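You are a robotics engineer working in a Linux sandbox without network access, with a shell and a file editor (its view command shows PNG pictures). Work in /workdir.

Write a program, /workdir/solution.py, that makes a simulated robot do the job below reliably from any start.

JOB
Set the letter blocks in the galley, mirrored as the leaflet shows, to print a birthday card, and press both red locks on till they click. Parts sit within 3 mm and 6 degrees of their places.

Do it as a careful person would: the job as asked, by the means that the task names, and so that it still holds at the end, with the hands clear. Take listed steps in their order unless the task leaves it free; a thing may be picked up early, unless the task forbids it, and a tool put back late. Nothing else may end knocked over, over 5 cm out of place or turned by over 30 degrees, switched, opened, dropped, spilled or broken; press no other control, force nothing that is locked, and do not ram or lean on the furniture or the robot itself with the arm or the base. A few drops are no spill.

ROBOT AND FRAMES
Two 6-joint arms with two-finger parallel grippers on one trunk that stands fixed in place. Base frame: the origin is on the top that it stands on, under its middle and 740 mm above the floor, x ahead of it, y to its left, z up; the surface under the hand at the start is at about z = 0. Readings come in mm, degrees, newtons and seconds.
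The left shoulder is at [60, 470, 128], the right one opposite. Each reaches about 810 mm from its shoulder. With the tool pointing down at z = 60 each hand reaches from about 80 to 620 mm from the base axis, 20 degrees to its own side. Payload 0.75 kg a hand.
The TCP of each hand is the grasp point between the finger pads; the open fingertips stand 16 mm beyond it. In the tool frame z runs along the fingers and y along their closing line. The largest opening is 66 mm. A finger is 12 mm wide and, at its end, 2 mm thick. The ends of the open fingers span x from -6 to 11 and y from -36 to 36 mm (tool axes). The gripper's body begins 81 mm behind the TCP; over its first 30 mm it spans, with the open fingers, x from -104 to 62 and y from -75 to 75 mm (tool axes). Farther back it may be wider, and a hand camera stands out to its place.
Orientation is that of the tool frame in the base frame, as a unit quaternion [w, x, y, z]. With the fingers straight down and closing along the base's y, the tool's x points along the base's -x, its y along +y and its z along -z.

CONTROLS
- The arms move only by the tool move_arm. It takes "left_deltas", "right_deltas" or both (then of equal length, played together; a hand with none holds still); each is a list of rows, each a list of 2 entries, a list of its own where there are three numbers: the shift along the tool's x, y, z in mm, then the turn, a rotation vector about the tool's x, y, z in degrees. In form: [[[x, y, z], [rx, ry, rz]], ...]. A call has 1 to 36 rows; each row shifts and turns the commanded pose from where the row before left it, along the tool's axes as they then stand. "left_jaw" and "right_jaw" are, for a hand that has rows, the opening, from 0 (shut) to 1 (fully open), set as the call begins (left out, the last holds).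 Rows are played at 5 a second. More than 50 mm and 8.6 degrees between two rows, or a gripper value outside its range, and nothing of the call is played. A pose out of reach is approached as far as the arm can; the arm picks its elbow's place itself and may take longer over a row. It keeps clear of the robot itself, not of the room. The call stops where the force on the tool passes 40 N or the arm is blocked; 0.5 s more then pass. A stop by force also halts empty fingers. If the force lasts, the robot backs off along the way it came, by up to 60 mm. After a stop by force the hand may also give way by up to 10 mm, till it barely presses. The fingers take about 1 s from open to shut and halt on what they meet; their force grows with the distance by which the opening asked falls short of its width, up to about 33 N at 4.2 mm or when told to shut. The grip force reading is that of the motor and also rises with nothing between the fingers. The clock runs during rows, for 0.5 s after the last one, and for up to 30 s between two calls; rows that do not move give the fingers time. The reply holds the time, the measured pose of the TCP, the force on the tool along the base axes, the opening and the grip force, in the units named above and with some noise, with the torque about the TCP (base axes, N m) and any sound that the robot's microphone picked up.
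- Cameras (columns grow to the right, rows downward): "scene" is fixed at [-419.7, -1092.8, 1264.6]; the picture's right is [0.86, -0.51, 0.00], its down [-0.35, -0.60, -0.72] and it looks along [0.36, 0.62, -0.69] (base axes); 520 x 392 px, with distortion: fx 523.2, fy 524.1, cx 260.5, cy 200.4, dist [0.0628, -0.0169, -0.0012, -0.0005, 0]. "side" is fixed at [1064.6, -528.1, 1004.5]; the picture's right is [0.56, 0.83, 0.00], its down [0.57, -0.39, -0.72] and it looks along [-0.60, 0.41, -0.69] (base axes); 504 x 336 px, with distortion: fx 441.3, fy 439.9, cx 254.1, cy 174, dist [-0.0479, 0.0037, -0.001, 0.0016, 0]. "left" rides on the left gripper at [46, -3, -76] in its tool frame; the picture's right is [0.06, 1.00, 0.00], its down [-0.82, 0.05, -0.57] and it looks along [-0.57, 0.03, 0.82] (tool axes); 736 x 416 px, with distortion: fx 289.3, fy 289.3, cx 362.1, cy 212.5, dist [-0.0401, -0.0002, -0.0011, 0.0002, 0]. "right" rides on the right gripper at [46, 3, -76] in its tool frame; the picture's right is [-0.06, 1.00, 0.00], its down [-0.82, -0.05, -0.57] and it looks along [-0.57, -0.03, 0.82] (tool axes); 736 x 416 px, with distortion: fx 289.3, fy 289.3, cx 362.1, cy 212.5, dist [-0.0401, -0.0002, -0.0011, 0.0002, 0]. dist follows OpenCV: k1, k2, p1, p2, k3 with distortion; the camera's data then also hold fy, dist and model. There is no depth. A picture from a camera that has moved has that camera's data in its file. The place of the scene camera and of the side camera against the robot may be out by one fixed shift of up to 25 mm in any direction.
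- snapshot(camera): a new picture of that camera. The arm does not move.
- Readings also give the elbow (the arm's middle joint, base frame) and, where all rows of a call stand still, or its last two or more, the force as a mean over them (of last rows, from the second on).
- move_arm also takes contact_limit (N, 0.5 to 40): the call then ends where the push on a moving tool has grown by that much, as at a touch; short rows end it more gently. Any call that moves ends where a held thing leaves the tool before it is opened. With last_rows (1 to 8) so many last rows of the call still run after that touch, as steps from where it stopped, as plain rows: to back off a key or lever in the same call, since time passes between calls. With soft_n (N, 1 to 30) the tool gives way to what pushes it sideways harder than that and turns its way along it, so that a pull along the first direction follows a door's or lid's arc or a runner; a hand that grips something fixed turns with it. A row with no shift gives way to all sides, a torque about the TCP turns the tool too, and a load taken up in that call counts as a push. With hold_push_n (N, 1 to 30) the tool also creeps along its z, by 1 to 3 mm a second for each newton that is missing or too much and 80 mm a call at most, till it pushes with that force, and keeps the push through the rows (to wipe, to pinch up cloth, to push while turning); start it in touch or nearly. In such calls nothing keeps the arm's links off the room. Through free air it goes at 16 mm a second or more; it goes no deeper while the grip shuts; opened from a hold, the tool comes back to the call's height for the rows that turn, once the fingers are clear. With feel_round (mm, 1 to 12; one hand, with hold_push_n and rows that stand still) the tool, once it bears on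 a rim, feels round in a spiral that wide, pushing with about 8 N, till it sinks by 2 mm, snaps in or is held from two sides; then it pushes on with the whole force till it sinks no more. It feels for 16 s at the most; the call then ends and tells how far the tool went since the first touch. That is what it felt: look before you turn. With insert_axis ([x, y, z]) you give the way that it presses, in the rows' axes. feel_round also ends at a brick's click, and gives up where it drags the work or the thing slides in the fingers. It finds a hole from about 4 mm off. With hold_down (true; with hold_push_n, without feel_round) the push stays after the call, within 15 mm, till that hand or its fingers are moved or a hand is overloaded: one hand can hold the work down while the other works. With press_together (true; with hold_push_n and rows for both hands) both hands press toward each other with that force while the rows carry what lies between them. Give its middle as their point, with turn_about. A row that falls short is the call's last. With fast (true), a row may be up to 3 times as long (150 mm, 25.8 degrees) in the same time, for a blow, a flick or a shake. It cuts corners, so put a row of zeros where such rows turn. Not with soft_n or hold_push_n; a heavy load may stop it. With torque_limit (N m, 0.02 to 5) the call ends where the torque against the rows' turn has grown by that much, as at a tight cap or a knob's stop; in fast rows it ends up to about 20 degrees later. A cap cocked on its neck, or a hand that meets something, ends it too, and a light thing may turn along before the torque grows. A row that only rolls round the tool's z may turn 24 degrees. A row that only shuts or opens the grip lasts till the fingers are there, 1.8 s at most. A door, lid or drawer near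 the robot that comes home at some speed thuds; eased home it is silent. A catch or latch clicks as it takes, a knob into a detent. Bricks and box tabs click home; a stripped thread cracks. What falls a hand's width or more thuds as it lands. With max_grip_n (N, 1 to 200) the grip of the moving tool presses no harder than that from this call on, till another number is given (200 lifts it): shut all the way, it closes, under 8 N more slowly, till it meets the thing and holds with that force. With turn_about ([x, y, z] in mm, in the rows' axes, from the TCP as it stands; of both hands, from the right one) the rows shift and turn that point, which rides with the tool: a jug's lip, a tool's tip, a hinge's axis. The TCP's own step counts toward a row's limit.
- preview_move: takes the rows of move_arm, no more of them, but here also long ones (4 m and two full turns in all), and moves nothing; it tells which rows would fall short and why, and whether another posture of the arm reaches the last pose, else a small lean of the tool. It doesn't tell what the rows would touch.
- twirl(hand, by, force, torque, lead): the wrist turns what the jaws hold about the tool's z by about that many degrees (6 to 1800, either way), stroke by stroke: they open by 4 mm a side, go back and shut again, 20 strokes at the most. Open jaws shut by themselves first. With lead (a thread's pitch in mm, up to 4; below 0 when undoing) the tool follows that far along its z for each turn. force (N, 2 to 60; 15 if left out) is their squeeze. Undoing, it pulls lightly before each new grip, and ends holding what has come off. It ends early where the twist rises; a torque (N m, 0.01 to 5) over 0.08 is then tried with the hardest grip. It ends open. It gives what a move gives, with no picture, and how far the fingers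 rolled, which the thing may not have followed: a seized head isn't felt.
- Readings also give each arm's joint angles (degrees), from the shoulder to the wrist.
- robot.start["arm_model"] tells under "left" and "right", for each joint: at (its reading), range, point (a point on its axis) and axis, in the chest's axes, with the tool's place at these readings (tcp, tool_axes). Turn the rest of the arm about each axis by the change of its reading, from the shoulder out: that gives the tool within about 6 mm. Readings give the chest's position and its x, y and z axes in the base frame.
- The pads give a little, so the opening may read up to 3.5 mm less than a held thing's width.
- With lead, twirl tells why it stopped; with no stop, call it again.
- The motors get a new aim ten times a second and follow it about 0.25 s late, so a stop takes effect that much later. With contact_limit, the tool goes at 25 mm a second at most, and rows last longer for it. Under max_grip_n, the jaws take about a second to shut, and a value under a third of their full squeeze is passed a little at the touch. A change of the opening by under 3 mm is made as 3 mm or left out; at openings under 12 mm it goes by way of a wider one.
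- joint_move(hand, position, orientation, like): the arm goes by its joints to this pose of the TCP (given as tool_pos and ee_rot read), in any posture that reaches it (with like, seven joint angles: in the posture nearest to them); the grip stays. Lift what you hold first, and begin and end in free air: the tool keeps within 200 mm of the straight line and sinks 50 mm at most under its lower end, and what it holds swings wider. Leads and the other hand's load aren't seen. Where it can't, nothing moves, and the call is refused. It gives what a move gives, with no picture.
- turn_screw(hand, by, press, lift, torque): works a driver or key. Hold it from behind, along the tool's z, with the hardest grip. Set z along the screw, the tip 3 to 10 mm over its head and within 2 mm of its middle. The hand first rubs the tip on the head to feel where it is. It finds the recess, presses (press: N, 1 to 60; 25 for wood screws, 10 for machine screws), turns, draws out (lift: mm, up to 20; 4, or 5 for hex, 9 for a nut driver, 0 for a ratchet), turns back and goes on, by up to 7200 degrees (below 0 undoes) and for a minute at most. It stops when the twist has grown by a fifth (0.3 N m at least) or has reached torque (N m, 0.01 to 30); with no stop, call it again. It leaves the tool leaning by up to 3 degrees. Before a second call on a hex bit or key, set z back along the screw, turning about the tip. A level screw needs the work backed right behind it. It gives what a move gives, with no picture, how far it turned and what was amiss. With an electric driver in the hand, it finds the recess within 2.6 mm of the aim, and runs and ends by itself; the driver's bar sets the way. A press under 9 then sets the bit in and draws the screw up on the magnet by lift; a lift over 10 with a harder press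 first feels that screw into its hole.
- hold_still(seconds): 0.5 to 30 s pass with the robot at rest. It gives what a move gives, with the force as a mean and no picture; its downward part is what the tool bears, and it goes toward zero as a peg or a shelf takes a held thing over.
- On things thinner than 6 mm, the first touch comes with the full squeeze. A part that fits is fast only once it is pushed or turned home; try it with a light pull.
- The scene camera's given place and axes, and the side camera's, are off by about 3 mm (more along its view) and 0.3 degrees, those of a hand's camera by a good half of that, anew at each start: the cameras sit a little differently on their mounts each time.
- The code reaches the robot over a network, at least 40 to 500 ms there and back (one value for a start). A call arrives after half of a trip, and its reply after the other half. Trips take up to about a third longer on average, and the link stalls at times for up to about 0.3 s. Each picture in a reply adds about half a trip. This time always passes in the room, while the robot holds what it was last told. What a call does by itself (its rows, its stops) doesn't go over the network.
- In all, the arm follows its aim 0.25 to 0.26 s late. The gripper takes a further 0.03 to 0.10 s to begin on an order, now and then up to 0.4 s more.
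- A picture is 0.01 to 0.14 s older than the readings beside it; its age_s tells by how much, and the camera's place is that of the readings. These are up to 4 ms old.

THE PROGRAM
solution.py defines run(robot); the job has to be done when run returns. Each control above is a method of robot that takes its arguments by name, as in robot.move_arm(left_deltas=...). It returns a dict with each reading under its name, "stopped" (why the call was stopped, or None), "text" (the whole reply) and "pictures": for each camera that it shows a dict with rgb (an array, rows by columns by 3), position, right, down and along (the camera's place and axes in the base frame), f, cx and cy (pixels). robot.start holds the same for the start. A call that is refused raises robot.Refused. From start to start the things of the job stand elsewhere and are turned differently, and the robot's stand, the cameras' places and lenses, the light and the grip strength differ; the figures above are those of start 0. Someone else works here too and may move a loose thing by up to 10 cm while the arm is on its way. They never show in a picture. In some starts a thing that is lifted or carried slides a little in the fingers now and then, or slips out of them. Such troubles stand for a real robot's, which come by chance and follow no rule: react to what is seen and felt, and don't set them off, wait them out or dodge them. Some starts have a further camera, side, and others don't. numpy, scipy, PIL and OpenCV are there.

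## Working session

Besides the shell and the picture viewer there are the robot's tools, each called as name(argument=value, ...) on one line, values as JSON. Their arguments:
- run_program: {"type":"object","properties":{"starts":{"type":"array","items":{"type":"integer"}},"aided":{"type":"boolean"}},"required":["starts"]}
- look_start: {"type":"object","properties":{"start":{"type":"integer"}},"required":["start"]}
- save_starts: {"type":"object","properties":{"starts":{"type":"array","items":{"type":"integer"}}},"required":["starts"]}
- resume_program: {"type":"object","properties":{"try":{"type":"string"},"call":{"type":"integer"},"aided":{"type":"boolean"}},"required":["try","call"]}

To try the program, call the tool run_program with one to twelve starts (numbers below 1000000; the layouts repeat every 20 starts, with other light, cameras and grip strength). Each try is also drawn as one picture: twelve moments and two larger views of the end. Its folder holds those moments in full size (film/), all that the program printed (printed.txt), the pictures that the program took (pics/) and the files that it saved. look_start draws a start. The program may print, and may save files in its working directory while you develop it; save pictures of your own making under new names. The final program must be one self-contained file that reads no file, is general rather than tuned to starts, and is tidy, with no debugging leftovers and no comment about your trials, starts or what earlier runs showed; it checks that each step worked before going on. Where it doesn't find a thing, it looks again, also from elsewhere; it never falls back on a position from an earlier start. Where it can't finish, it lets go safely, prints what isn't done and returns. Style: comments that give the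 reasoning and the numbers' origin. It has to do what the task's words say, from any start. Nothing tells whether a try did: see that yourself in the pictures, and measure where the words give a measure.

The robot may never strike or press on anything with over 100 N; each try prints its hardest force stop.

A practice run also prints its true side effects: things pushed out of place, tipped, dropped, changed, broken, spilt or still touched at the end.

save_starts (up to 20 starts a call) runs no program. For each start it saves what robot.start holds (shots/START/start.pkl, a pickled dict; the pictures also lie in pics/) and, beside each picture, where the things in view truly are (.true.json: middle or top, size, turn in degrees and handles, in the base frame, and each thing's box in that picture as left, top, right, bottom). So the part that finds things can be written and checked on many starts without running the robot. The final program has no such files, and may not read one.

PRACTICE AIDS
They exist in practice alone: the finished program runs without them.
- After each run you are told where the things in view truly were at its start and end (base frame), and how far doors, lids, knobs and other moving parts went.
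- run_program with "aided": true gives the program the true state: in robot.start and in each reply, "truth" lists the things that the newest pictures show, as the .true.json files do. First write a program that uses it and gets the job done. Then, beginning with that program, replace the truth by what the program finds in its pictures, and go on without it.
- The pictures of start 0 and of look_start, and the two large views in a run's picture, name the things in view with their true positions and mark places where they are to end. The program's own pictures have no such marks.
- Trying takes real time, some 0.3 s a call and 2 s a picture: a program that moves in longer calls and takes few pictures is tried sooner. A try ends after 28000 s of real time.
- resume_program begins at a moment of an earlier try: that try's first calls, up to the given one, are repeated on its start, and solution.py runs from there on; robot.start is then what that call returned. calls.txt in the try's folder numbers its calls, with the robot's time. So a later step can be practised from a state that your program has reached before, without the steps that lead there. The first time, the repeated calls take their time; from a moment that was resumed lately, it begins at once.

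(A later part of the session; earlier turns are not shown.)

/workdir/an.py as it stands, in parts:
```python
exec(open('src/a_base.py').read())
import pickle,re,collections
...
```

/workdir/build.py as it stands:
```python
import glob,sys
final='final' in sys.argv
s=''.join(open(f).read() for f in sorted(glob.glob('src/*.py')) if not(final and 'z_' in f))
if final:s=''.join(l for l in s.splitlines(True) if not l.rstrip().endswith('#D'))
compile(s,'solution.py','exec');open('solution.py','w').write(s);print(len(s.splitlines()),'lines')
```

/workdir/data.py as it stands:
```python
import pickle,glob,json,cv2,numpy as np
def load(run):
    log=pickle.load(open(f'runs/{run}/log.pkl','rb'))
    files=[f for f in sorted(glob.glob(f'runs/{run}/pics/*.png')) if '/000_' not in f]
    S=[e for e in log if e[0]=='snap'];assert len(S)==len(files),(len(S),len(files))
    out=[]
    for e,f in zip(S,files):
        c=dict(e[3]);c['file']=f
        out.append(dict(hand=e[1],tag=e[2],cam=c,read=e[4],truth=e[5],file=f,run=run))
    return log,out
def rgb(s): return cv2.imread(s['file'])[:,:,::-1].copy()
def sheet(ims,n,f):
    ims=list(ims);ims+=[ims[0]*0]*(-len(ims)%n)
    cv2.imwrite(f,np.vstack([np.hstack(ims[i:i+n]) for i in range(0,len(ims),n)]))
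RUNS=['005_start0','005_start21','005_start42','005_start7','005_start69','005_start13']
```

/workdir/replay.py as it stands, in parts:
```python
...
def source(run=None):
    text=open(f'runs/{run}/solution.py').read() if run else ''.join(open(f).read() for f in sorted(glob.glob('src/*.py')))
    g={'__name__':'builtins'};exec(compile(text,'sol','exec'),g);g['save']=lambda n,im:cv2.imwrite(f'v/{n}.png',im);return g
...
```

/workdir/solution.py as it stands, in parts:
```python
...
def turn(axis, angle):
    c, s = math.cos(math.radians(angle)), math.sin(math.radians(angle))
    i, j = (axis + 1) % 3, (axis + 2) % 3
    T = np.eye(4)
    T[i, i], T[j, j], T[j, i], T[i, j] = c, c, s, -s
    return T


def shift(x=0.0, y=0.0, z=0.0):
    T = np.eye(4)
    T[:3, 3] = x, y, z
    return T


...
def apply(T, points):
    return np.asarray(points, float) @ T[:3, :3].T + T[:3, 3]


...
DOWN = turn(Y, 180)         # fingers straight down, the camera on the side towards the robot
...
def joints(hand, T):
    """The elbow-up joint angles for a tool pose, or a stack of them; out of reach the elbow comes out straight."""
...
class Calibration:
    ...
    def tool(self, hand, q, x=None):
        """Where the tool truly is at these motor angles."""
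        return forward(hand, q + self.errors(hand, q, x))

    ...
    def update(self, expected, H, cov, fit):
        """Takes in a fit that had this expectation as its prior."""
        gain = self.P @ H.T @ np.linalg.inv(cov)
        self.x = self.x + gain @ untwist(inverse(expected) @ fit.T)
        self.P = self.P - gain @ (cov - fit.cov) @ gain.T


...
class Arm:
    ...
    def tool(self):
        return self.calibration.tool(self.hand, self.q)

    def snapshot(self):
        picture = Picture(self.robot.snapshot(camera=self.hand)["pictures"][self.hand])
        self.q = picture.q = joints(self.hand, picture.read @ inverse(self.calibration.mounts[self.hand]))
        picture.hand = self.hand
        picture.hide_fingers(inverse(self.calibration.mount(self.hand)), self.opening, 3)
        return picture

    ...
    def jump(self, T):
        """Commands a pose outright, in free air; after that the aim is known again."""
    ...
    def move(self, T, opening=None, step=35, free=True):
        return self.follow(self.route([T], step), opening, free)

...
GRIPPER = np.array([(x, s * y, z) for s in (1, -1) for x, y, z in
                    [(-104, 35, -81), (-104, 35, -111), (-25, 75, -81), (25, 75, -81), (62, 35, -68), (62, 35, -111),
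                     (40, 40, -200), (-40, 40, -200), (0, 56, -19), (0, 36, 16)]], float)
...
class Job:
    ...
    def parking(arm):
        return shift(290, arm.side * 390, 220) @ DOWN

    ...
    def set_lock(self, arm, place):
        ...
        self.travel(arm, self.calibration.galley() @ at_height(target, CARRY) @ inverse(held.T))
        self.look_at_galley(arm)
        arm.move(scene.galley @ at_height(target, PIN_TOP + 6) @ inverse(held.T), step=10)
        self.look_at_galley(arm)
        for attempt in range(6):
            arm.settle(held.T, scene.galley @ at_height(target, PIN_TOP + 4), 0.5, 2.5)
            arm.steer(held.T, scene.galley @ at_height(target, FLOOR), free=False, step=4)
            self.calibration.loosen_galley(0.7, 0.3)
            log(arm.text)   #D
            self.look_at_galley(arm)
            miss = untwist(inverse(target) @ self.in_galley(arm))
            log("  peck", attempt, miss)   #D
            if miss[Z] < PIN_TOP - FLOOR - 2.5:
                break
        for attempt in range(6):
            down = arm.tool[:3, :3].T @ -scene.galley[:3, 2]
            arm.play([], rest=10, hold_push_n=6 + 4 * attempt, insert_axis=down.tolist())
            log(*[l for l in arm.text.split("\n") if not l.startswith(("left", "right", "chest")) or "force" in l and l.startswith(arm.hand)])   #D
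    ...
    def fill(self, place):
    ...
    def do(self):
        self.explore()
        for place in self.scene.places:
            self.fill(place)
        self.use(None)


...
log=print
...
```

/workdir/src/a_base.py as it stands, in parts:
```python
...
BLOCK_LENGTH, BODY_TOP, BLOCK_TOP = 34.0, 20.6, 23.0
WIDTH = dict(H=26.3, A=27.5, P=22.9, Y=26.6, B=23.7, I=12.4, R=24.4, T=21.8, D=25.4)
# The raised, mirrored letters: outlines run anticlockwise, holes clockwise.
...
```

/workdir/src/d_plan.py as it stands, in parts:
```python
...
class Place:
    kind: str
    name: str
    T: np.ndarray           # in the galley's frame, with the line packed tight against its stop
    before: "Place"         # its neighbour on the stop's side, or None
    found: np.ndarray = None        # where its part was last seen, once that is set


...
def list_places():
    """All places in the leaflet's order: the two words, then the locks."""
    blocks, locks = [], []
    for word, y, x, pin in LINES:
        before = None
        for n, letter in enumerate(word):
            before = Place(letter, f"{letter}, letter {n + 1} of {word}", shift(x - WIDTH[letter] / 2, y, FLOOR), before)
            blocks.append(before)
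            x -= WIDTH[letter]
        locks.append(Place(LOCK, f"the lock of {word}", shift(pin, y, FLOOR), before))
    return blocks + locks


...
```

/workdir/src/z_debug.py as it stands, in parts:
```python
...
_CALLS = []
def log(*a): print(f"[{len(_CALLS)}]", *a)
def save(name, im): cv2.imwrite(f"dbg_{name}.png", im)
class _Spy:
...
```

View /workdir/v/a.png

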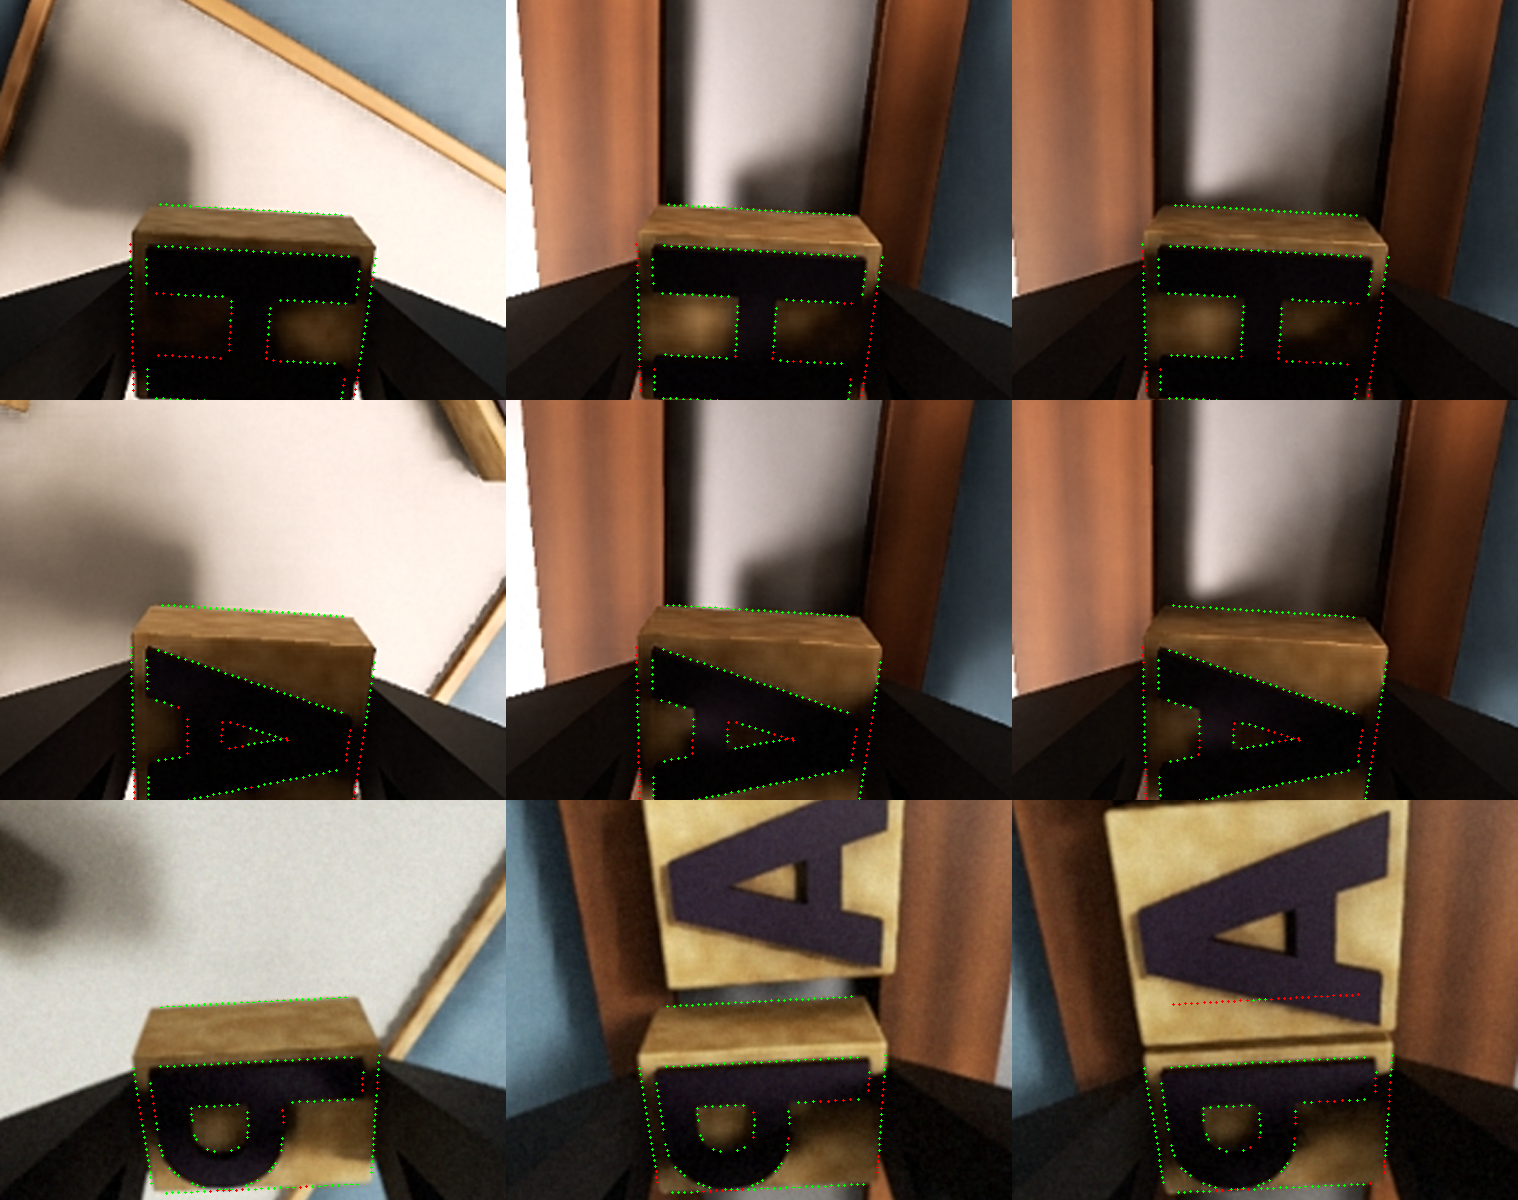

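```bash
cd /workdir; python3 - <<'E'
import re
s=open('src/a_base.py').read()
s=s.replace("WIDTH = dict(H=26.3, A=27.5, P=22.9, Y=26.6, B=23.7, I=12.4, R=24.4, T=21.8, D=25.4)",
"WIDTH = dict(H=26.1, A=27.55, P=22.8, Y=26.8, B=23.9, I=12.5, R=24.4, T=22.0, D=25.5)\nLETTER_GAP = 0.2            # between the blocks in the leaflet's view from above")
open('src/a_base.py','w').write(s)
s=open('src/d_plan.py').read()
s=s.replace("            x -= WIDTH[letter]\n","            x -= WIDTH[letter] + LETTER_GAP\n").replace("# in the galley's frame, with the line packed tight against its stop","# in the galley's frame")
open('src/d_plan.py','w').write(s)
E
python3 build.py; python3 - <<'E'
s=open('/workdir/solution.py').read()
s=s.replace("for place in self.scene.places:\n            self.fill(place)","for place in self.scene.places[13:]:\n            self.fill(place)")
s=s.replace("def log(*a): print(","def log(*a):\n    if not str(a[0]).startswith('    galley'): print(")
s=s.replace("            log(arm.text)   #D\n","")
s+="\n    print('\\n'*1500)\n"
open('/workdir/solution.py','w').write(s)
E
tail -12 solution.py
```

```text
1484 lines
            extra = [l for l in r['text'].split('\n') if not l.startswith(('left', 'right', 'chest', 'time', 'every')) and name != 'snapshot']
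            if extra: log('TEXT', *extra)
            return r
        return call
_run = run
def run(robot):
    try: _run(_Spy(robot))
    except Exception: print(_tb.format_exc())
    finally:
        _pickle.dump(({k: v for k, v in robot.start.items() if k != 'pictures'}, _CALLS), open('log.pkl', 'wb'))

    print('\n'*1500)
```

run_program(starts=[0,2,7], aided=true)

```text
start 0: the program ran to its end; ended at 142 s after 135 calls; force stops 0; side effects: forme galley is still touched; forme lock1 is still touched; picture: runs/010_start0/film.png
truly, at the start (base frame, mm): type galley middle [269.0, -50.0, 10.0], turned 154.0 degrees; letter h block middle [257.0, 177.0, 17.0], turned 24.0 degrees; letter a block middle [329.0, 327.0, 17.0], turned 25.0 degrees; letter p block middle [386.0, -256.0, 17.0], turned 109.0 degrees; letter p block middle [290.0, -224.0, 17.0], turned -146.0 degrees; letter y block middle [298.0, 247.0, 17.0], turned 8.0 degrees; letter b block middle [298.0, -309.0, 17.0], turned 178.0 degrees; letter i block middle [397.0, -350.0, 17.0], turned 94.0 degrees; letter r block middle [457.0, 365.0, 12.0], turned 100.0 degrees; letter t block middle [254.0, 355.0, 17.0], turned -114.0 degrees; letter h block middle [289.0, -404.0, 17.0], turned 108.0 degrees; letter d block middle [346.0, -386.0, 17.0], turned 107.0 degrees; letter a block middle [328.0, 160.0, 17.0], turned 150.0 degrees; letter y block middle [394.0, 265.0, 17.0], turned -132.0 degrees; line lock middle [455.0, 114.0, 13.0], turned 52.0 degrees; line lock middle [243.0, -343.0, 18.0], turned 150.0 degrees
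truly, at the end (base frame, mm): type galley middle [269.0, -50.0, 10.0], turned 154.0 degrees; letter h block middle [257.0, 177.0, 17.0], turned 24.0 degrees; letter a block middle [329.0, 327.0, 17.0], turned 25.0 degrees; letter p block middle [386.0, -256.0, 17.0], turned 109.0 degrees; letter p block middle [290.0, -224.0, 17.0], turned -146.0 degrees; letter y block middle [298.0, 247.0, 17.0], turned 8.0 degrees; letter b block middle [298.0, -309.0, 17.0], turned 178.0 degrees; letter i block middle [397.0, -350.0, 17.0], turned 94.0 degrees; letter r block middle [457.0, 365.0, 12.0], turned 100.0 degrees; letter t block middle [254.0, 355.0, 17.0], turned -114.0 degrees; letter h block middle [289.0, -404.0, 17.0], turned 108.0 degrees; letter d block middle [346.0, -386.0, 17.0], turned 107.0 degrees; letter a block middle [328.0, 160.0, 17.0], turned 150.0 degrees; letter y block middle [394.0, 265.0, 17.0], turned -132.0 degrees; line lock middle [455.0, 114.0, 13.0], turned 52.0 degrees; line lock middle [331.0, -111.0, 19.0], turned -90.0 degrees
 [ 0.86 -2.45  7.39  0.33 -1.18  0.22]
[128] time: 133.9 right_wrist_force: [-2.7, -4.7, 12.0] right_mean force: [-2.67, -4.75, 12.67] right_finger_force: 33.2
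[129]     held q 0.70 [-0.34  0.13  0.51 -0.21 -0.9   0.  ]
[129]   press 1 [ 0.47 -2.37  7.87  0.12 -2.11  0.18]
[130] time: 136.6 right_wrist_force: [-3.2, -4.7, 17.0] right_mean force: [-2.17, -4.9, 16.31] right_finger_force: 33.6
[131]     held q 0.70 [ 0.28 -0.01 -0.05  0.47 -0.62 -0.  ]
[131]   press 2 [ 0.58 -2.55  7.62  0.54 -2.79  0.08]
[132] time: 139.3 right_wrist_force: [-1.6, -5.7, 20.8] right_mean force: [-2.38, -5.34, 19.37] right_finger_force: 33.1
[133]     held q 0.74 [ 0.7   0.24 -0.3   0.9  -0.63  0.01]
[133]   press 3 [ 1.06 -2.53  6.96  1.38 -3.44  0.02]
[134] time: 141.9 right_wrist_force: [1.2, -6.5, 26.2] right_mean force: [0.16, -5.5, 19.23] right_finger_force: 33.3
[135]     held q 0.37 [ 5.22  0.25 -1.65  0.02 -1.47  0.04]
[135] SETBACK the part isn't in the hand
Not done: the part isn't in the hand

start 2: the program ran to its end; ended at 186 s after 134 calls; force stops 0; side effects: none; picture: runs/010_start2/film.png
truly, at the start (base frame, mm): type galley middle [203.0, 14.0, 10.0], turned -17.0 degrees; letter h block middle [171.0, 171.0, 17.0], turned -59.0 degrees; letter a block middle [275.0, 369.0, 17.0], turned -146.0 degrees; letter p block middle [328.0, -200.0, 17.0], turned 37.0 degrees; letter p block middle [231.0, -193.0, 17.0], turned 44.0 degrees; letter y block middle [271.0, 216.0, 17.0], turned 151.0 degrees; letter b block middle [333.0, -323.0, 17.0], turned -39.0 degrees; letter i block middle [347.0, -372.0, 17.0], turned -105.0 degrees; letter r block middle [326.0, 187.0, 17.0], turned 177.0 degrees; letter t block middle [221.0, 331.0, 17.0], turned -11.0 degrees; letter h block middle [408.0, -283.0, 12.0], turned 156.0 degrees; letter d block middle [191.0, -367.0, 17.0], turned -73.0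 degrees; letter a block middle [345.0, 435.0, 12.0], turned 11.0 degrees; letter y block middle [298.0, 274.0, 17.0], turned 1.0 degrees; line lock middle [195.0, 274.0, 18.0], turned 175.0 degrees; line lock middle [189.0, -292.0, 18.0], turned -122.0 degrees
truly, at the end (base frame, mm): type galley middle [203.0, 13.0, 10.0], turned -16.0 degrees; letter h block middle [171.0, 171.0, 17.0], turned -59.0 degrees; letter a block middle [275.0, 369.0, 17.0], turned -146.0 degrees; letter p block middle [328.0, -200.0, 17.0], turned 37.0 degrees; letter p block middle [231.0, -193.0, 17.0], turned 44.0 degrees; letter y block middle [271.0, 216.0, 17.0], turned 151.0 degrees; letter b block middle [333.0, -323.0, 17.0], turned -39.0 degrees; letter i block middle [347.0, -372.0, 17.0], turned -105.0 degrees; letter r block middle [326.0, 187.0, 17.0], turned 177.0 degrees; letter t block middle [221.0, 331.0, 17.0], turned -11.0 degrees; letter h block middle [408.0, -283.0, 12.0], turned 156.0 degrees; letter d block middle [191.0, -367.0, 17.0], turned -73.0 degrees; letter a block middle [345.0, 435.0, 12.0], turned 11.0 degrees; letter y block middle [298.0, 274.0, 17.0], turned 1.0 degrees; line lock middle [149.0, 59.0, 20.0], turned 160.0 degrees; line lock middle [103.0, 13.0, 20.0], turned -139.0 degrees
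] z -0.3 score 1.81
[109]     settle 0 [ 0.09 -0.55 -1.31 -0.08  0.05 -0.23]
[110]     settle 0 [-0.9   0.03 -1.25  0.03  0.19  0.01]
[112]   gripped 22.7 24.0
[114]     held q 0.65 [ 0.42 -0.21  1.15  0.08 -0.66 -0.  ]
[114]   in hand [ 1.69 -0.21  3.55  0.08 -1.07  0.  ]
[117]     held q 0.78 [-0.13  0.09  0.22  0.08  0.23 -0.  ]
[119]     held q 0.75 [ 0.27 -0.21  0.16  0.01  0.18 -0.  ]
[119]     settle 0 [-0.72  0.31  2.43  0.35  0.07  0.04]
[120]     settle 1 [ 0.36  0.66 -0.45  0.15 -0.16 -0.21]
[121]     settle 2 [ 0.29  0.21 -0.56  0.19 -0.17  0.02]
[123]     held q 0.71 [ 0.13 -0.    0.6   0.14 -0.1   0.  ]
[123]   peck 0 [-0.17 -0.12  0.37 -0.75 -0.35 -0.01]
[124] time: 167.8 right_wrist_force: [0.3, -3.6, 7.7] right_mean force: [-0.14, -4.12, 8.6] right_finger_force: 33.1
[125]     held q 0.72 [ 0.01 -0.04  0.18 -0.24 -0.33  0.  ]
[125]   press 0 [-0.08  0.33 -2.08 -0.91 -0.47  0.2 ]
[131]     set the lock of BIRTHDAY q 0.99 seen 1.00 [ 0.08 -0.24 -1.83 -1.27 -1.04  0.21]

start 7: the program ran to its end; ended at 215 s after 147 calls; force stops 0; side effects: none; picture: runs/010_start7/film.png
truly, at the start (base frame, mm): type galley middle [298.0, -17.0, 10.0], turned -34.0 degrees; letter h block middle [457.0, 195.0, 12.0], turned 48.0 degrees; letter a block middle [252.0, 252.0, 17.0], turned 123.0 degrees; letter p block middle [408.0, -351.0, 17.0], turned 89.0 degrees; letter p block middle [324.0, -216.0, 17.0], turned 84.0 degrees; letter y block middle [274.0, 172.0, 17.0], turned 9.0 degrees; letter b block middle [385.0, -198.0, 17.0], turned 23.0 degrees; letter i block middle [348.0, -257.0, 17.0], turned 95.0 degrees; letter r block middle [323.0, 294.0, 17.0], turned -179.0 degrees; letter t block middle [246.0, 320.0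, 17.0], turned 157.0 degrees; letter h block middle [288.0, -396.0, 17.0], turned -166.0 degrees; letter d block middle [350.0, -362.0, 17.0], turned -31.0 degrees; letter a block middle [401.0, 202.0, 17.0], turned 157.0 degrees; letter y block middle [340.0, 186.0, 17.0], turned 66.0 degrees; line lock middle [324.0, 361.0, 18.0], turned 10.0 degrees; line lock middle [293.0, -289.0, 18.0], turned 178.0 degrees
truly, at the end (base frame, mm): type galley middle [298.0, -17.0, 10.0], turned -34.0 degrees; letter h block middle [457.0, 195.0, 12.0], turned 48.0 degrees; letter a block middle [252.0, 252.0, 17.0], turned 123.0 degrees; letter p block middle [408.0, -351.0, 17.0], turned 89.0 degrees; letter p block middle [324.0, -216.0, 17.0], turned 84.0 degrees; letter y block middle [274.0, 172.0, 17.0], turned 9.0 degrees; letter b block middle [385.0, -198.0, 17.0], turned 23.0 degrees; letter i block middle [348.0, -257.0, 17.0], turned 95.0 degrees; letter r block middle [323.0, 294.0, 17.0], turned -179.0 degrees; letter t block middle [246.0, 320.0, 17.0], turned 157.0 degrees; letter h block middle [288.0, -396.0, 17.0], turned -166.0 degrees; letter d block middle [350.0, -362.0, 17.0], turned -31.0 degrees; letter a block middle [401.0, 202.0, 17.0], turned 157.0 degrees; letter y block middle [340.0, 186.0, 17.0], turned 66.0 degrees; line lock middle [261.0, 43.0, 20.0], turned -24.0 degrees; line lock middle [203.0, 13.0, 20.0], turned 140.0 degrees
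 -1.1, 17.7] right_mean force: [-2.21, -6.26, 16.77] right_finger_force: 32.8
[133]     held q 0.76 [ 0.48 -0.35 -2.39 -0.2   6.35 -0.06]
[133]   press 2 [ 1.05  1.01  5.9  -0.73  4.63  0.06]
[134] time: 193.5 right_wrist_force: [-2.9, -4.2, 19.7] right_mean force: [-1.49, -2.03, 19.62] right_finger_force: 32.7
[135]     held q 0.72 [  0.71   0.1    3.27  -0.86 -13.38   0.02]
[135]   press 3 [ 1.26  0.31  6.87 -1.66 -8.65  0.25]
[136] time: 197.0 right_wrist_force: [-3.0, -5.9, 24.6] right_mean force: [-2.47, -5.04, 23.35] right_finger_force: 32.5
[137]     held q 0.80 [ 0.98  0.1   2.58  0.29 -6.61 -0.08]
[137]   press 4 [  1.77  -0.11   5.46  -1.41 -15.27   0.45]
[138] time: 200.6 right_wrist_force: [-4.1, -9.8, 27.5] right_mean force: [-3.28, -7.93, 27.27] right_finger_force: 33.4
[139]     held q 0.75 [0.99 0.06 1.86 0.26 0.23 0.  ]
[139]   press 5 [  1.86  -0.07   5.46  -0.96 -14.95   0.54]
[144]     set the lock of BIRTHDAY q 0.68 seen 1.00 [-0.37  0.36  4.01  0.05 -8.26  0.65]
```

```bash
cd /workdir; for s in 0 2 7; do echo "#### $s"; grep -v "guess\|settle\|^$" runs/010_start$s/printed.txt | sed 's/right_wrist_force[^]]*]//; s/left_wrist_force[^]]*]//' | cut -c1-330; done
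```

```text
#### 0
[65] calibration left [-0.25 -0.74 -0.32  5.02 -1.6   2.64  0.07 -0.12 -0.2   0.65  0.82  0.14 -1.24  0.02 -0.11  0.01] [286.1  -40.54 154.68]
[104] calibration right [-0.85 -0.59 -0.53  1.09  1.35 -7.85 -0.1  -0.14 -0.31  0.98 -0.74 -1.14  0.79  0.06 -0.09 -0.05] [269.49 -49.44 153.17]
[104] leaflet [493.95   0.02   0.58] spots 66
[104] parts A[332. 161.   5.]/149/1.64 Y[303. 249.   4.]/7/1.63 A[336. 330.   3.]/24/1.58 Y[399. 266.   4.]/-133/1.57 R[463. 366.  -3.]/100/1.44 lock[457. 114.  -2.]/0/1.70 H[263. 181.   3.]/23/1.44 P[ 388. -254.    1.]/108/1.58 B[ 298. -309.    5.]/177/1.56 H[ 288. -404.    6.]/108/1.56 D[ 346. -387.    4.]/107/1.52 I[ 397. -35
[104] == the lock of HAPPY right cost 0.00 lean 0 open 38 [ 242.74 -348.79   -0.85] 
[107]   part lock [ 0.07  7.47  2.61 -0.17 -0.12 -0.01] z 1.7 score 1.78
[109]   part lock [ 0.36  0.33  0.31  0.24  0.16 -0.  ] z 2.1 score 1.70
[112]   gripped 22.8 24.0
[114]     held q 0.77 [ 0.47  1.73 -0.73 -0.56  0.25  0.  ]
[114]   in hand [ 2.6   1.73  0.37 -0.56  0.05  0.  ]
[117]     held q 0.73 [-0.24 -0.23 -0.86  0.8   4.73  0.04]
[119]     held q 0.67 [ 0.4   0.31 -2.88 -0.46  9.85 -0.04]
[125]     held q 0.76 [-0.21  0.06  0.45  0.41 -1.39 -0.  ]
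[125]   peck 0 [ 1.03 -2.42  7.47  0.29 -1.69  0.23]
[126] time: 131.2  right_mean force: [-3.68, -5.41, 9.39] right_finger_force: 33.4
[127]     held q 0.82 [ 0.03 -0.02 -0.08  0.01  0.57 -0.  ]
[127]   press 0 [ 0.86 -2.45  7.39  0.33 -1.18  0.22]
[128] time: 133.9  right_mean force: [-2.67, -4.75, 12.67] right_finger_force: 33.2
[129]     held q 0.70 [-0.34  0.13  0.51 -0.21 -0.9   0.  ]
[129]   press 1 [ 0.47 -2.37  7.87  0.12 -2.11  0.18]
[130] time: 136.6  right_mean force: [-2.17, -4.9, 16.31] right_finger_force: 33.6
[131]     held q 0.70 [ 0.28 -0.01 -0.05  0.47 -0.62 -0.  ]
[131]   press 2 [ 0.58 -2.55  7.62  0.54 -2.79  0.08]
[132] time: 139.3  right_mean force: [-2.38, -5.34, 19.37] right_finger_force: 33.1
[133]     held q 0.74 [ 0.7   0.24 -0.3   0.9  -0.63  0.01]
[133]   press 3 [ 1.06 -2.53  6.96  1.38 -3.44  0.02]
[134] time: 141.9  right_mean force: [0.16, -5.5, 19.23] right_finger_force: 33.3
[135]     held q 0.37 [ 5.22  0.25 -1.65  0.02 -1.47  0.04]
[135] SETBACK the part isn't in the hand
Not done: the part isn't in the hand
#### 2
[41] calibration left [ 1.31 -0.7   0.65  0.75 -1.28 -1.15  0.05 -0.57 -0.73 -0.01 -1.39  0.85  2.43  0.03 -0.31 -0.02] [220.85  18.36 -15.33]
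[76] calibration right [-0.73 -0.66 -0.81  2.45 -0.72  1.4  -0.23 -0.09 -0.22  0.9  -1.89  1.76  3.35 -0.26 -0.15  0.01] [209.73  16.45 -16.88]
[76] leaflet [425.86   0.08   0.57] spots 13
[76] parts Y[277. 217.   3.]/151/1.61 T[226. 333.   6.]/-11/1.59 A[281. 372.   4.]/-146/1.53 Y[303. 275.   5.]/1/1.61 R[332. 189.   5.]/178/1.57 lock[202. 276.  -1.]/0/1.55 H[178. 172.   6.]/121/1.46 D[ 198. -366.    6.]/-73/1.44 B[ 340. -321.    5.]/-39/1.54 I[ 355. -371.    3.]/76/1.42 P[ 335. -199.    4.]/37/1.57 lock[ 195. -
[76] == the lock of HAPPY left cost 0.00 lean 0 open 38 [202.33 275.64  -0.63] 
[81]   part lock [-2.17  0.23  0.93 -0.14  0.21 -0.  ] z 0.3 score 1.76
[83]   part lock [-0.38  0.25  0.96  0.49 -0.35 -0.01] z 1.2 score 1.79
[86]   gripped 23.0 24.0
[88]     held q 0.85 [-0.22 -0.34  0.37 -0.46 -1.58 -0.  ]
[88]   in hand [-0.65 -0.34  1.05 -0.46 -1.49 -0.  ]
[91]     held q 0.85 [-0.26  0.07  0.76  0.52  0.05  0.  ]
[93]     held q 0.81 [-0.04  0.06  0.05  0.12  0.03 -0.  ]
[95]     held q 0.85 [-0.06 -0.02  0.47  0.09 -0.51  0.  ]
[95]   peck 0 [ 0.18 -0.18  0.46  0.27 -0.35  0.07]
[96] time: 131.3  left_mean force: [0.13, -0.83, 9.47] left_finger_force: 33.1
[97]     held q 0.79 [ 0.18  0.16 -0.49  0.28  0.51 -0.  ]
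[97]   press 0 [ 0.48 -0.28 -0.44  0.39  0.13  0.1 ]
[102]     set the lock of HAPPY q 0.99 seen 1.00 [ 0.39 -0.27 -1.25 -0.37 -0.34  0.1 ]
[102] == the lock of BIRTHDAY right cost 0.27 lean 16 open 38 [ 195.42 -295.5    -1.67] 
[107]   part lock [ 1.89  8.17  1.47  0.18 -0.84 -0.01] z -0.2 score 1.70
[109]   part lock [-0.35 -0.51 -0.02  0.13  0.26 -0.  ] z -0.3 score 1.81
[112]   gripped 22.7 24.0
[114]     held q 0.65 [ 0.42 -0.21  1.15  0.08 -0.66 -0.  ]
[114]   in hand [ 1.69 -0.21  3.55  0.08 -1.07  0.  ]
[117]     held q 0.78 [-0.13  0.09  0.22  0.08  0.23 -0.  ]
[119]     held q 0.75 [ 0.27 -0.21  0.16  0.01  0.18 -0.  ]
[123]     held q 0.71 [ 0.13 -0.    0.6   0.14 -0.1   0.  ]
[123]   peck 0 [-0.17 -0.12  0.37 -0.75 -0.35 -0.01]
[124] time: 167.8  right_mean force: [-0.14, -4.12, 8.6] right_finger_force: 33.1
[125]     held q 0.72 [ 0.01 -0.04  0.18 -0.24 -0.33  0.  ]
[125]   press 0 [-0.08  0.33 -2.08 -0.91 -0.47  0.2 ]
[131]     set the lock of BIRTHDAY q 0.99 seen 1.00 [ 0.08 -0.24 -1.83 -1.27 -1.04  0.21]
#### 7
[41] calibration left [-1.48 -0.16  1.18  5.36  3.3  -5.57  0.26 -0.49 -0.3   1.01  1.84 -0.64  0.45 -0.1   0.03 -0.05] [288.   -11.2  -34.12]
[76] calibration right [ 0.91 -0.41 -0.86  0.81  0.09 -0.39 -0.14  0.03 -0.08  0.22 -1.95  1.76  1.17  0.05 -0.09 -0.  ] [293.44 -10.93 -33.19]
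[76] leaflet [494.85  -0.03   0.58] spots 56
[76] parts A[243. 259.   5.]/124/1.62 R[312. 303.   4.]/-177/1.59 Y[331. 194.   3.]/67/1.59 A[390. 212.   3.]/158/1.61 H[449. 207.  -1.]/49/1.50 Y[269. 181.   3.]/11/1.60 lock[316. 372.   0.]/0/1.64 T[237. 328.   3.]/158/1.55 H[ 291. -390.    8.]/15/1.53 P[ 414. -342.    1.]/91/1.53 I[ 350. -248.    3.]/96/1.52 D[ 353. -355.    
[76] == the lock of HAPPY left cost 0.00 lean 0 open 38 [315.71 371.81   0.38] 
[81]   part lock [-5.67 -1.96 -0.76 -0.09  0.47 -0.  ] z -0.4 score 1.70
[83]   part lock [-0.56 -0.24  0.71  0.24 -0.51 -0.  ] z 0.3 score 1.81
[86]   gripped 22.7 24.0
[88]     held q 0.78 [ 0.57  0.59  0.7  -0.12 -0.62  0.  ]
[88]   in hand [ 1.91  0.59  1.35 -0.12 -0.78  0.  ]
[91]     held q 0.78 [ 0.15  0.08 -1.78 -0.63  4.87  0.01]
[93]     held q 0.78 [ 0.19 -0.17 -0.2   0.11 -0.19 -0.  ]
[98]     held q 0.70 [ 0.13  0.09 -0.18  0.24  0.12  0.  ]
[98]   peck 0 [ 0.82  0.46  0.31  0.75  1.31 -0.13]
[99] time: 143.2  left_mean force: [-1.34, 4.09, 8.47] left_finger_force: 32.6
[100]     held q 0.68 [-0.38  0.05 -0.46  0.07  3.13  0.03]
[100]   press 0 [ 1.39  0.15 -2.99  0.81  4.31 -0.12]
[105]     set the lock of HAPPY q 0.90 seen 1.00 [ 1.17 -0.02 -2.58  0.29  0.47 -0.13]
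[105] == the lock of BIRTHDAY right cost 0.00 lean 0 open 38 [ 294.73 -286.63   -0.93] 
[111]   part lock [ 2.22  4.86  2.21 -0.39 -0.06 -0.01] z 1.3 score 1.83
[113]   part lock [-0.22  0.23  0.57  0.22  0.03 -0.  ] z 1.9 score 1.81
[116]   gripped 23.0 24.0
[118]     held q 0.82 [-0.55  0.02  2.14 -0.56 -2.91 -0.  ]
[118]   in hand [ 0.18  0.02  3.32 -0.56 -3.16 -0.  ]
[121]     held q 0.69 [ 0.15 -0.02 -2.49  0.03  5.99  0.06]
[123]     held q 0.69 [ 0.2   0.2  -0.6   0.71  1.66  0.01]
[127]     held q 0.70 [ 0.1  -0.07 -0.51  0.09  0.7  -0.  ]
[127]   peck 0 [ 0.67  1.23  8.17 -0.52  0.34  0.13]
[128] time: 182.9  right_mean force: [-4.2, -14.25, 9.56] right_finger_force: 33.5
[129]     held q 0.74 [ 0.01 -0.02  0.09  0.03 -0.46  0.  ]
[129]   press 0 [ 0.69  1.16  8.17 -0.58 -0.16  0.13]
[130] time: 186.5  right_mean force: [-3.28, -10.82, 12.8] right_finger_force: 32.4
[131]     held q 0.78 [-0.02  0.06  0.45  0.08 -1.59  0.01]
[131]   press 1 [ 0.68  1.23  8.61 -0.55 -1.75  0.15]
[132] time: 190.0  right_mean force: [-2.21, -6.26, 16.77] right_finger_force: 32.8
[133]     held q 0.76 [ 0.48 -0.35 -2.39 -0.2   6.35 -0.06]
[133]   press 2 [ 1.05  1.01  5.9  -0.73  4.63  0.06]
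[134] time: 193.5  right_mean force: [-1.49, -2.03, 19.62] right_finger_force: 32.7
[135]     held q 0.72 [  0.71   0.1    3.27  -0.86 -13.38   0.02]
[135]   press 3 [ 1.26  0.31  6.87 -1.66 -8.65  0.25]
[136] time: 197.0  right_mean force: [-2.47, -5.04, 23.35] right_finger_force: 32.5
[137]     held q 0.80 [ 0.98  0.1   2.58  0.29 -6.61 -0.08]
[137]   press 4 [  1.77  -0.11   5.46  -1.41 -15.27   0.45]
[138] time: 200.6  right_mean force: [-3.28, -7.93, 27.27] right_finger_force: 33.4
[139]     held q 0.75 [0.99 0.06 1.86 0.26 0.23 0.  ]
[139]   press 5 [  1.86  -0.07   5.46  -0.96 -14.95   0.54]
[144]     set the lock of BIRTHDAY q 0.68 seen 1.00 [-0.37  0.36  4.01  0.05 -8.26  0.65]
```

```bash
cd /workdir; python3 - <<'E'
import pickle
for s in (0,2,7):
    st,calls=pickle.load(open(f'runs/010_start{s}/log.pkl','rb'))
    keys=set()
    for i,(n,kw,r) in enumerate(calls):
        if isinstance(r,dict):
            if n!='snapshot' and any(w in r['text'].lower() for w in('click','sound','heard','micro')):print(s,i+1,r['text'][-300:])
            keys|=set(r)
    print(keys)
st,calls=pickle.load(open(f'runs/010_start0/log.pkl','rb'))
print(calls[133][1]);print(calls[133][2]['text'])
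for s in (0,2,7):
    st,calls=pickle.load(open(f'runs/010_start{s}/log.pkl','rb'))
    for i,(n,kw,r) in enumerate(calls):
        if 'hold_push_n' in kw:
            h='left' if 'left_deltas' in kw else 'right';p=[c for c in calls[:i] if c[0]=='move_arm'][-1][2]
            print(s,i+1,kw['hold_push_n'],p[h+'_tool_pos'],r[h+'_tool_pos'])
E
python3 - <<'E'
import cv2,glob,numpy as np,os,sys
os.chdir('/workdir')
from data import sheet
def last(r,idx):
    fs=[f for f in sorted(glob.glob(f'runs/{r}/pics/*.png')) if '/000_' not in f];return [fs[i] for i in idx]
fs=last('010_start0',[-11,-10,-9,-7,-6,-1])+last('010_start7',[-12,-11,-9,-8,-3,-1])
sheet([cv2.resize(cv2.imread(f)[:290,240:490],None,fx=1.5,fy=1.5,interpolation=cv2.INTER_CUBIC) for f in fs],4,'v/a.png')
E
```

```text
{"right joints allow a turn about the tool's z of", 'left_tool_pos', 'pictures', 'taken', 'left_gripper_width', 'right_gripper_width', 'time', 'right_wrist_torque', 'left_mean force', 'right_mean force', 'right_finger_force', 'chest axes', 'every row is in reach', 'left_joint angles', 'right_joint angles', 'text', 'truth', 'right_elbow', "left joints allow a turn about the tool's z of", 'left_wrist_torque', 'left_finger_force', 'left_ee_rot', 'right_tool_pos', 'chest position', 'left_wrist_force', 'stopped', 'left_elbow', 'right_wrist_force', 'right_ee_rot'}
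{"right joints allow a turn about the tool's z of", 'left_tool_pos', 'pictures', 'taken', 'left_gripper_width', 'right_gripper_width', 'time', 'right_wrist_torque', 'left_mean force', 'right_mean force', 'right_finger_force', 'chest axes', 'every row is in reach', 'left_joint angles', 'right_joint angles', 'text', 'truth', 'right_elbow', "left joints allow a turn about the tool's z of", 'left_wrist_torque', 'left_finger_force', 'left_ee_rot', 'right_tool_pos', 'chest position', 'left_wrist_force', 'stopped', 'left_elbow', 'right_wrist_force', 'right_ee_rot'}
{"right joints allow a turn about the tool's z of", 'left_tool_pos', 'pictures', 'taken', 'left_gripper_width', 'right_gripper_width', 'time', 'right_wrist_torque', 'left_mean force', 'right_mean force', 'right_finger_force', 'chest axes', 'every row is in reach', 'left_joint angles', 'right_joint angles', 'text', 'truth', 'right_elbow', "left joints allow a turn about the tool's z of", 'left_wrist_torque', 'left_finger_force', 'left_ee_rot', 'right_tool_pos', 'chest position', 'left_wrist_force', 'stopped', 'left_elbow', 'right_wrist_force', 'right_ee_rot'}
{'right_deltas': [[[0.0, 0.0, 0.0], [0.0, 0.0, 0.0]], [[0.0, 0.0, 0.0], [0.0, 0.0, 0.0]], [[0.0, 0.0, 0.0], [0.0, 0.0, 0.0]], [[0.0, 0.0, 0.0], [0.0, 0.0, 0.0]], [[0.0, 0.0, 0.0], [0.0, 0.0, 0.0]], [[0.0, 0.0, 0.0], [0.0, 0.0, 0.0]], [[0.0, 0.0, 0.0], [0.0, 0.0, 0.0]], [[0.0, 0.0, 0.0], [0.0, 0.0, 0.0]], [[0.0, 0.0, 0.0], [0.0, 0.0, 0.0]], [[0.0, 0.0, 0.0], [0.0, 0.0, 0.0]]], 'hold_push_n': 22, 'insert_axis': [0.2605953288864652, -0.0003286593296928117, 0.9654480651726435]}
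time: 141.9
left_tool_pos: [273.7, 379.3, 219.8]
left_ee_rot: [-0.027, -0.025, 0.999, -0.038]
left_wrist_force: [0.6, -0.8, 0.3]
left_mean force: [0.37, -0.41, -0.1]
left_wrist_torque: [0.01, 0.02, 0.02]
left_gripper_width: 66.0
left_finger_force: 0.0
left_joint angles: [18.6, -23.2, 0.0, 114.9, 5.1, 89.8, 21.4]
left_elbow: [-0.0, 489.9, 426.9]
right_tool_pos: [327.7, -108.6, 23.2]
right_ee_rot: [-0.023, 0.95, -0.291, -0.116]
right_wrist_force: [1.2, -6.5, 26.2]
right_mean force: [0.16, -5.5, 19.23]
right_wrist_torque: [-0.51, 0.35, 0.06]
right_gripper_width: 22.0
right_finger_force: 33.3
right_joint angles: [47.7, 28.7, 0.0, 90.2, 14.5, 65.1, -105.0]
right_elbow: [192.2, -324.9, 363.0]
right joints allow a turn about the tool's z of: [280.0, -70.0]
chest position: [0.1, 0.0, 128.0]
chest axes: [[1.0, 0.0, 0.0003], [0.0, 1.0, -0.0001], [-0.0003, 0.0001, 1.0]]
0 126 6 [320.3, -103.7, 41.1] [320.3, -103.7, 41.0]
0 128 10 [320.3, -103.7, 41.0] [320.4, -103.7, 41.0]
0 130 14 [320.4, -103.7, 41.0] [320.5, -103.6, 40.8]
0 132 18 [320.5, -103.6, 40.8] [320.8, -103.7, 40.4]
0 134 22 [320.8, -103.7, 40.4] [327.7, -108.6, 23.2]
2 96 6 [157.8, 63.4, 33.1] [157.6, 63.2, 32.6]
2 124 6 [113.3, 8.1, 25.5] [113.4, 8.7, 22.9]
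7 99 6 [253.0, 31.5, 38.7] [253.7, 30.6, 35.6]
7 128 6 [207.0, 12.0, 41.7] [206.9, 12.0, 41.7]
7 130 10 [206.9, 12.0, 41.7] [206.9, 12.1, 41.6]
7 132 14 [206.9, 12.1, 41.6] [206.9, 12.2, 41.3]
7 134 18 [206.9, 12.2, 41.3] [205.8, 12.0, 39.0]
7 136 22 [205.8, 12.0, 39.0] [205.5, 11.7, 34.8]
7 138 26 [205.5, 11.7, 34.8] [205.0, 11.9, 33.1]
```

View /workdir/v/a.png

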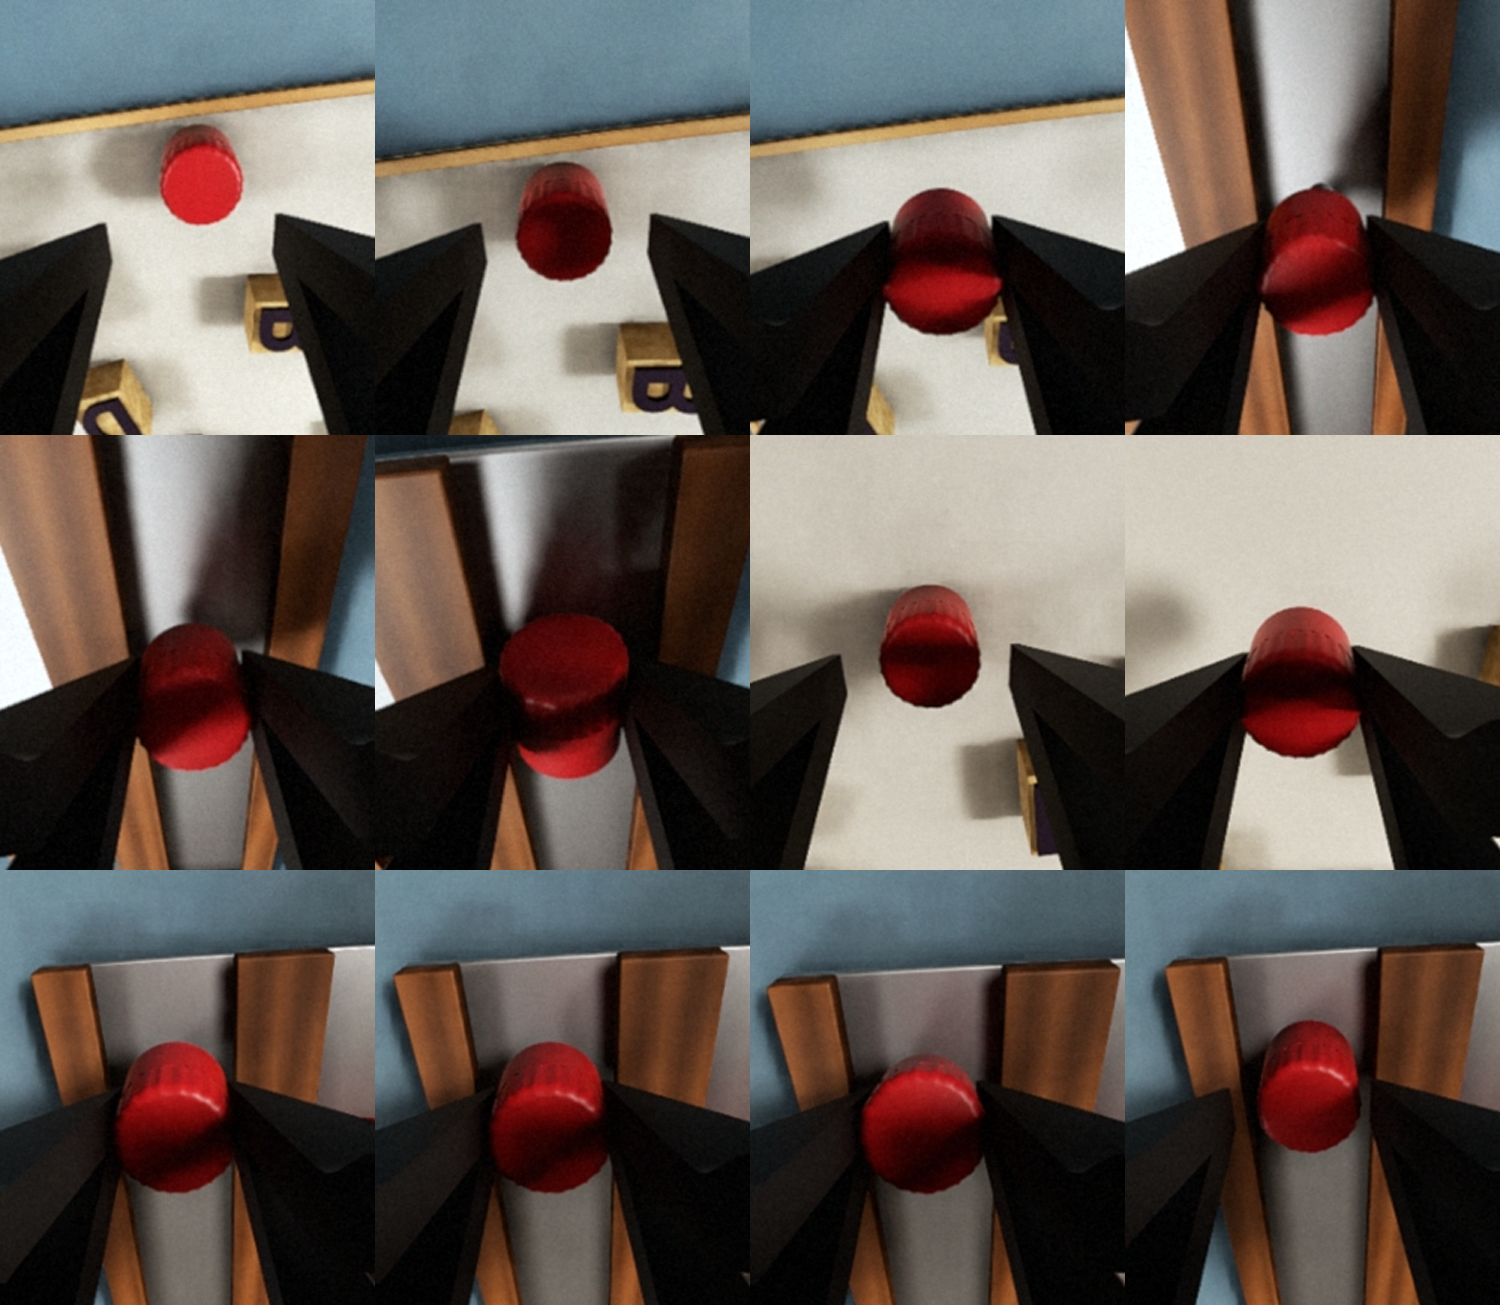

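```bash
cd /workdir; cat > /tmp/probe4.py <<'E'

def run(robot):
    job=Job(robot);c=job.calibration
    c.x=np.array([-2.19, -0.99, -0.38, 4.98, -1.75, 2.45, -0.02, -0.08, -0.2, 0.77, 1.0, 0.1, -1.01, -0.02, -0.13, 0.01, -0.85,-0.59,-0.53,1.09,1.35,-7.85,-0.1,-0.14,-0.31,0.98,-0.74,-1.14,0.79,0.06,-0.09,-0.05, 269.46, -49.4, 153.2])
    for a in job.arms.values():a.jump(job.parking(a))
    a=job.arms['left']
    # side views of the lock on the table and of the pins
    for target,az in (((455,114,13),-35),((315,-105,14),-50)):
      for lean,d in ((20,125),(35,125),(45,125)):
        R=turn(Z,az)@turn(Y,-lean)@DOWN;v=apply(R,[-0.3,0,0.95])
        T=shift(*(np.array(target)-v*d))@R@shift(-46,0,76)
        a.move(shift(z=40)@T);a.move(T);print(a.tool[:3,3]);a.snapshot();a.move(shift(z=40)@T)
E
cat src/[a-f]*.py > solution.py; echo "log=print" >> solution.py; cat /tmp/probe4.py >> solution.py
cat > p.py <<'E'
from replay import *
g=source();globals().update(g)
for target,az in (((455,114,13),-35),((315,-105,14),-50)):
      for lean,d in ((20,125),(35,125),(45,125)):
        R=turn(Z,az)@turn(Y,-lean)@DOWN;v=apply(R,[-0.3,0,0.95])
        T=shift(*(np.array(target)-v*d))@R@shift(-46,0,76);P=apply(T,GRIPPER);print(P[:,2].min(),(494+.58*P[:,2]-P[:,0]).min(),joints('left',T))
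E
python3 p.py
```

```text
41.04394882429123 43.10830785734987 [-43.18  52.6   77.7    3.93  45.15 -10.46]
39.7877168937144 48.292927283594054 [-44.34  59.18  94.68  15.38  20.53 -22.12]
37.92551403682579 50.91895680016842 [-45.18  60.88 103.92  71.55   7.57 -78.63]
42.04394882429123 176.5545855935993 [-68.22  31.59  39.93   6.91  62.76 -20.36]
40.7877168937144 180.46607853639597 [-70.25  42.17  64.9   19.93  35.63 -33.24]
38.92551403682579 182.29417865659053 [-71.65  45.36  76.29  44.15  22.   -57.67]
```

```bash
cd /workdir; sed -i 's/((20,125),(35,125),(45,125))/((5,125),(20,125),(36,118))/' solution.py
```

```text
(no output)
```

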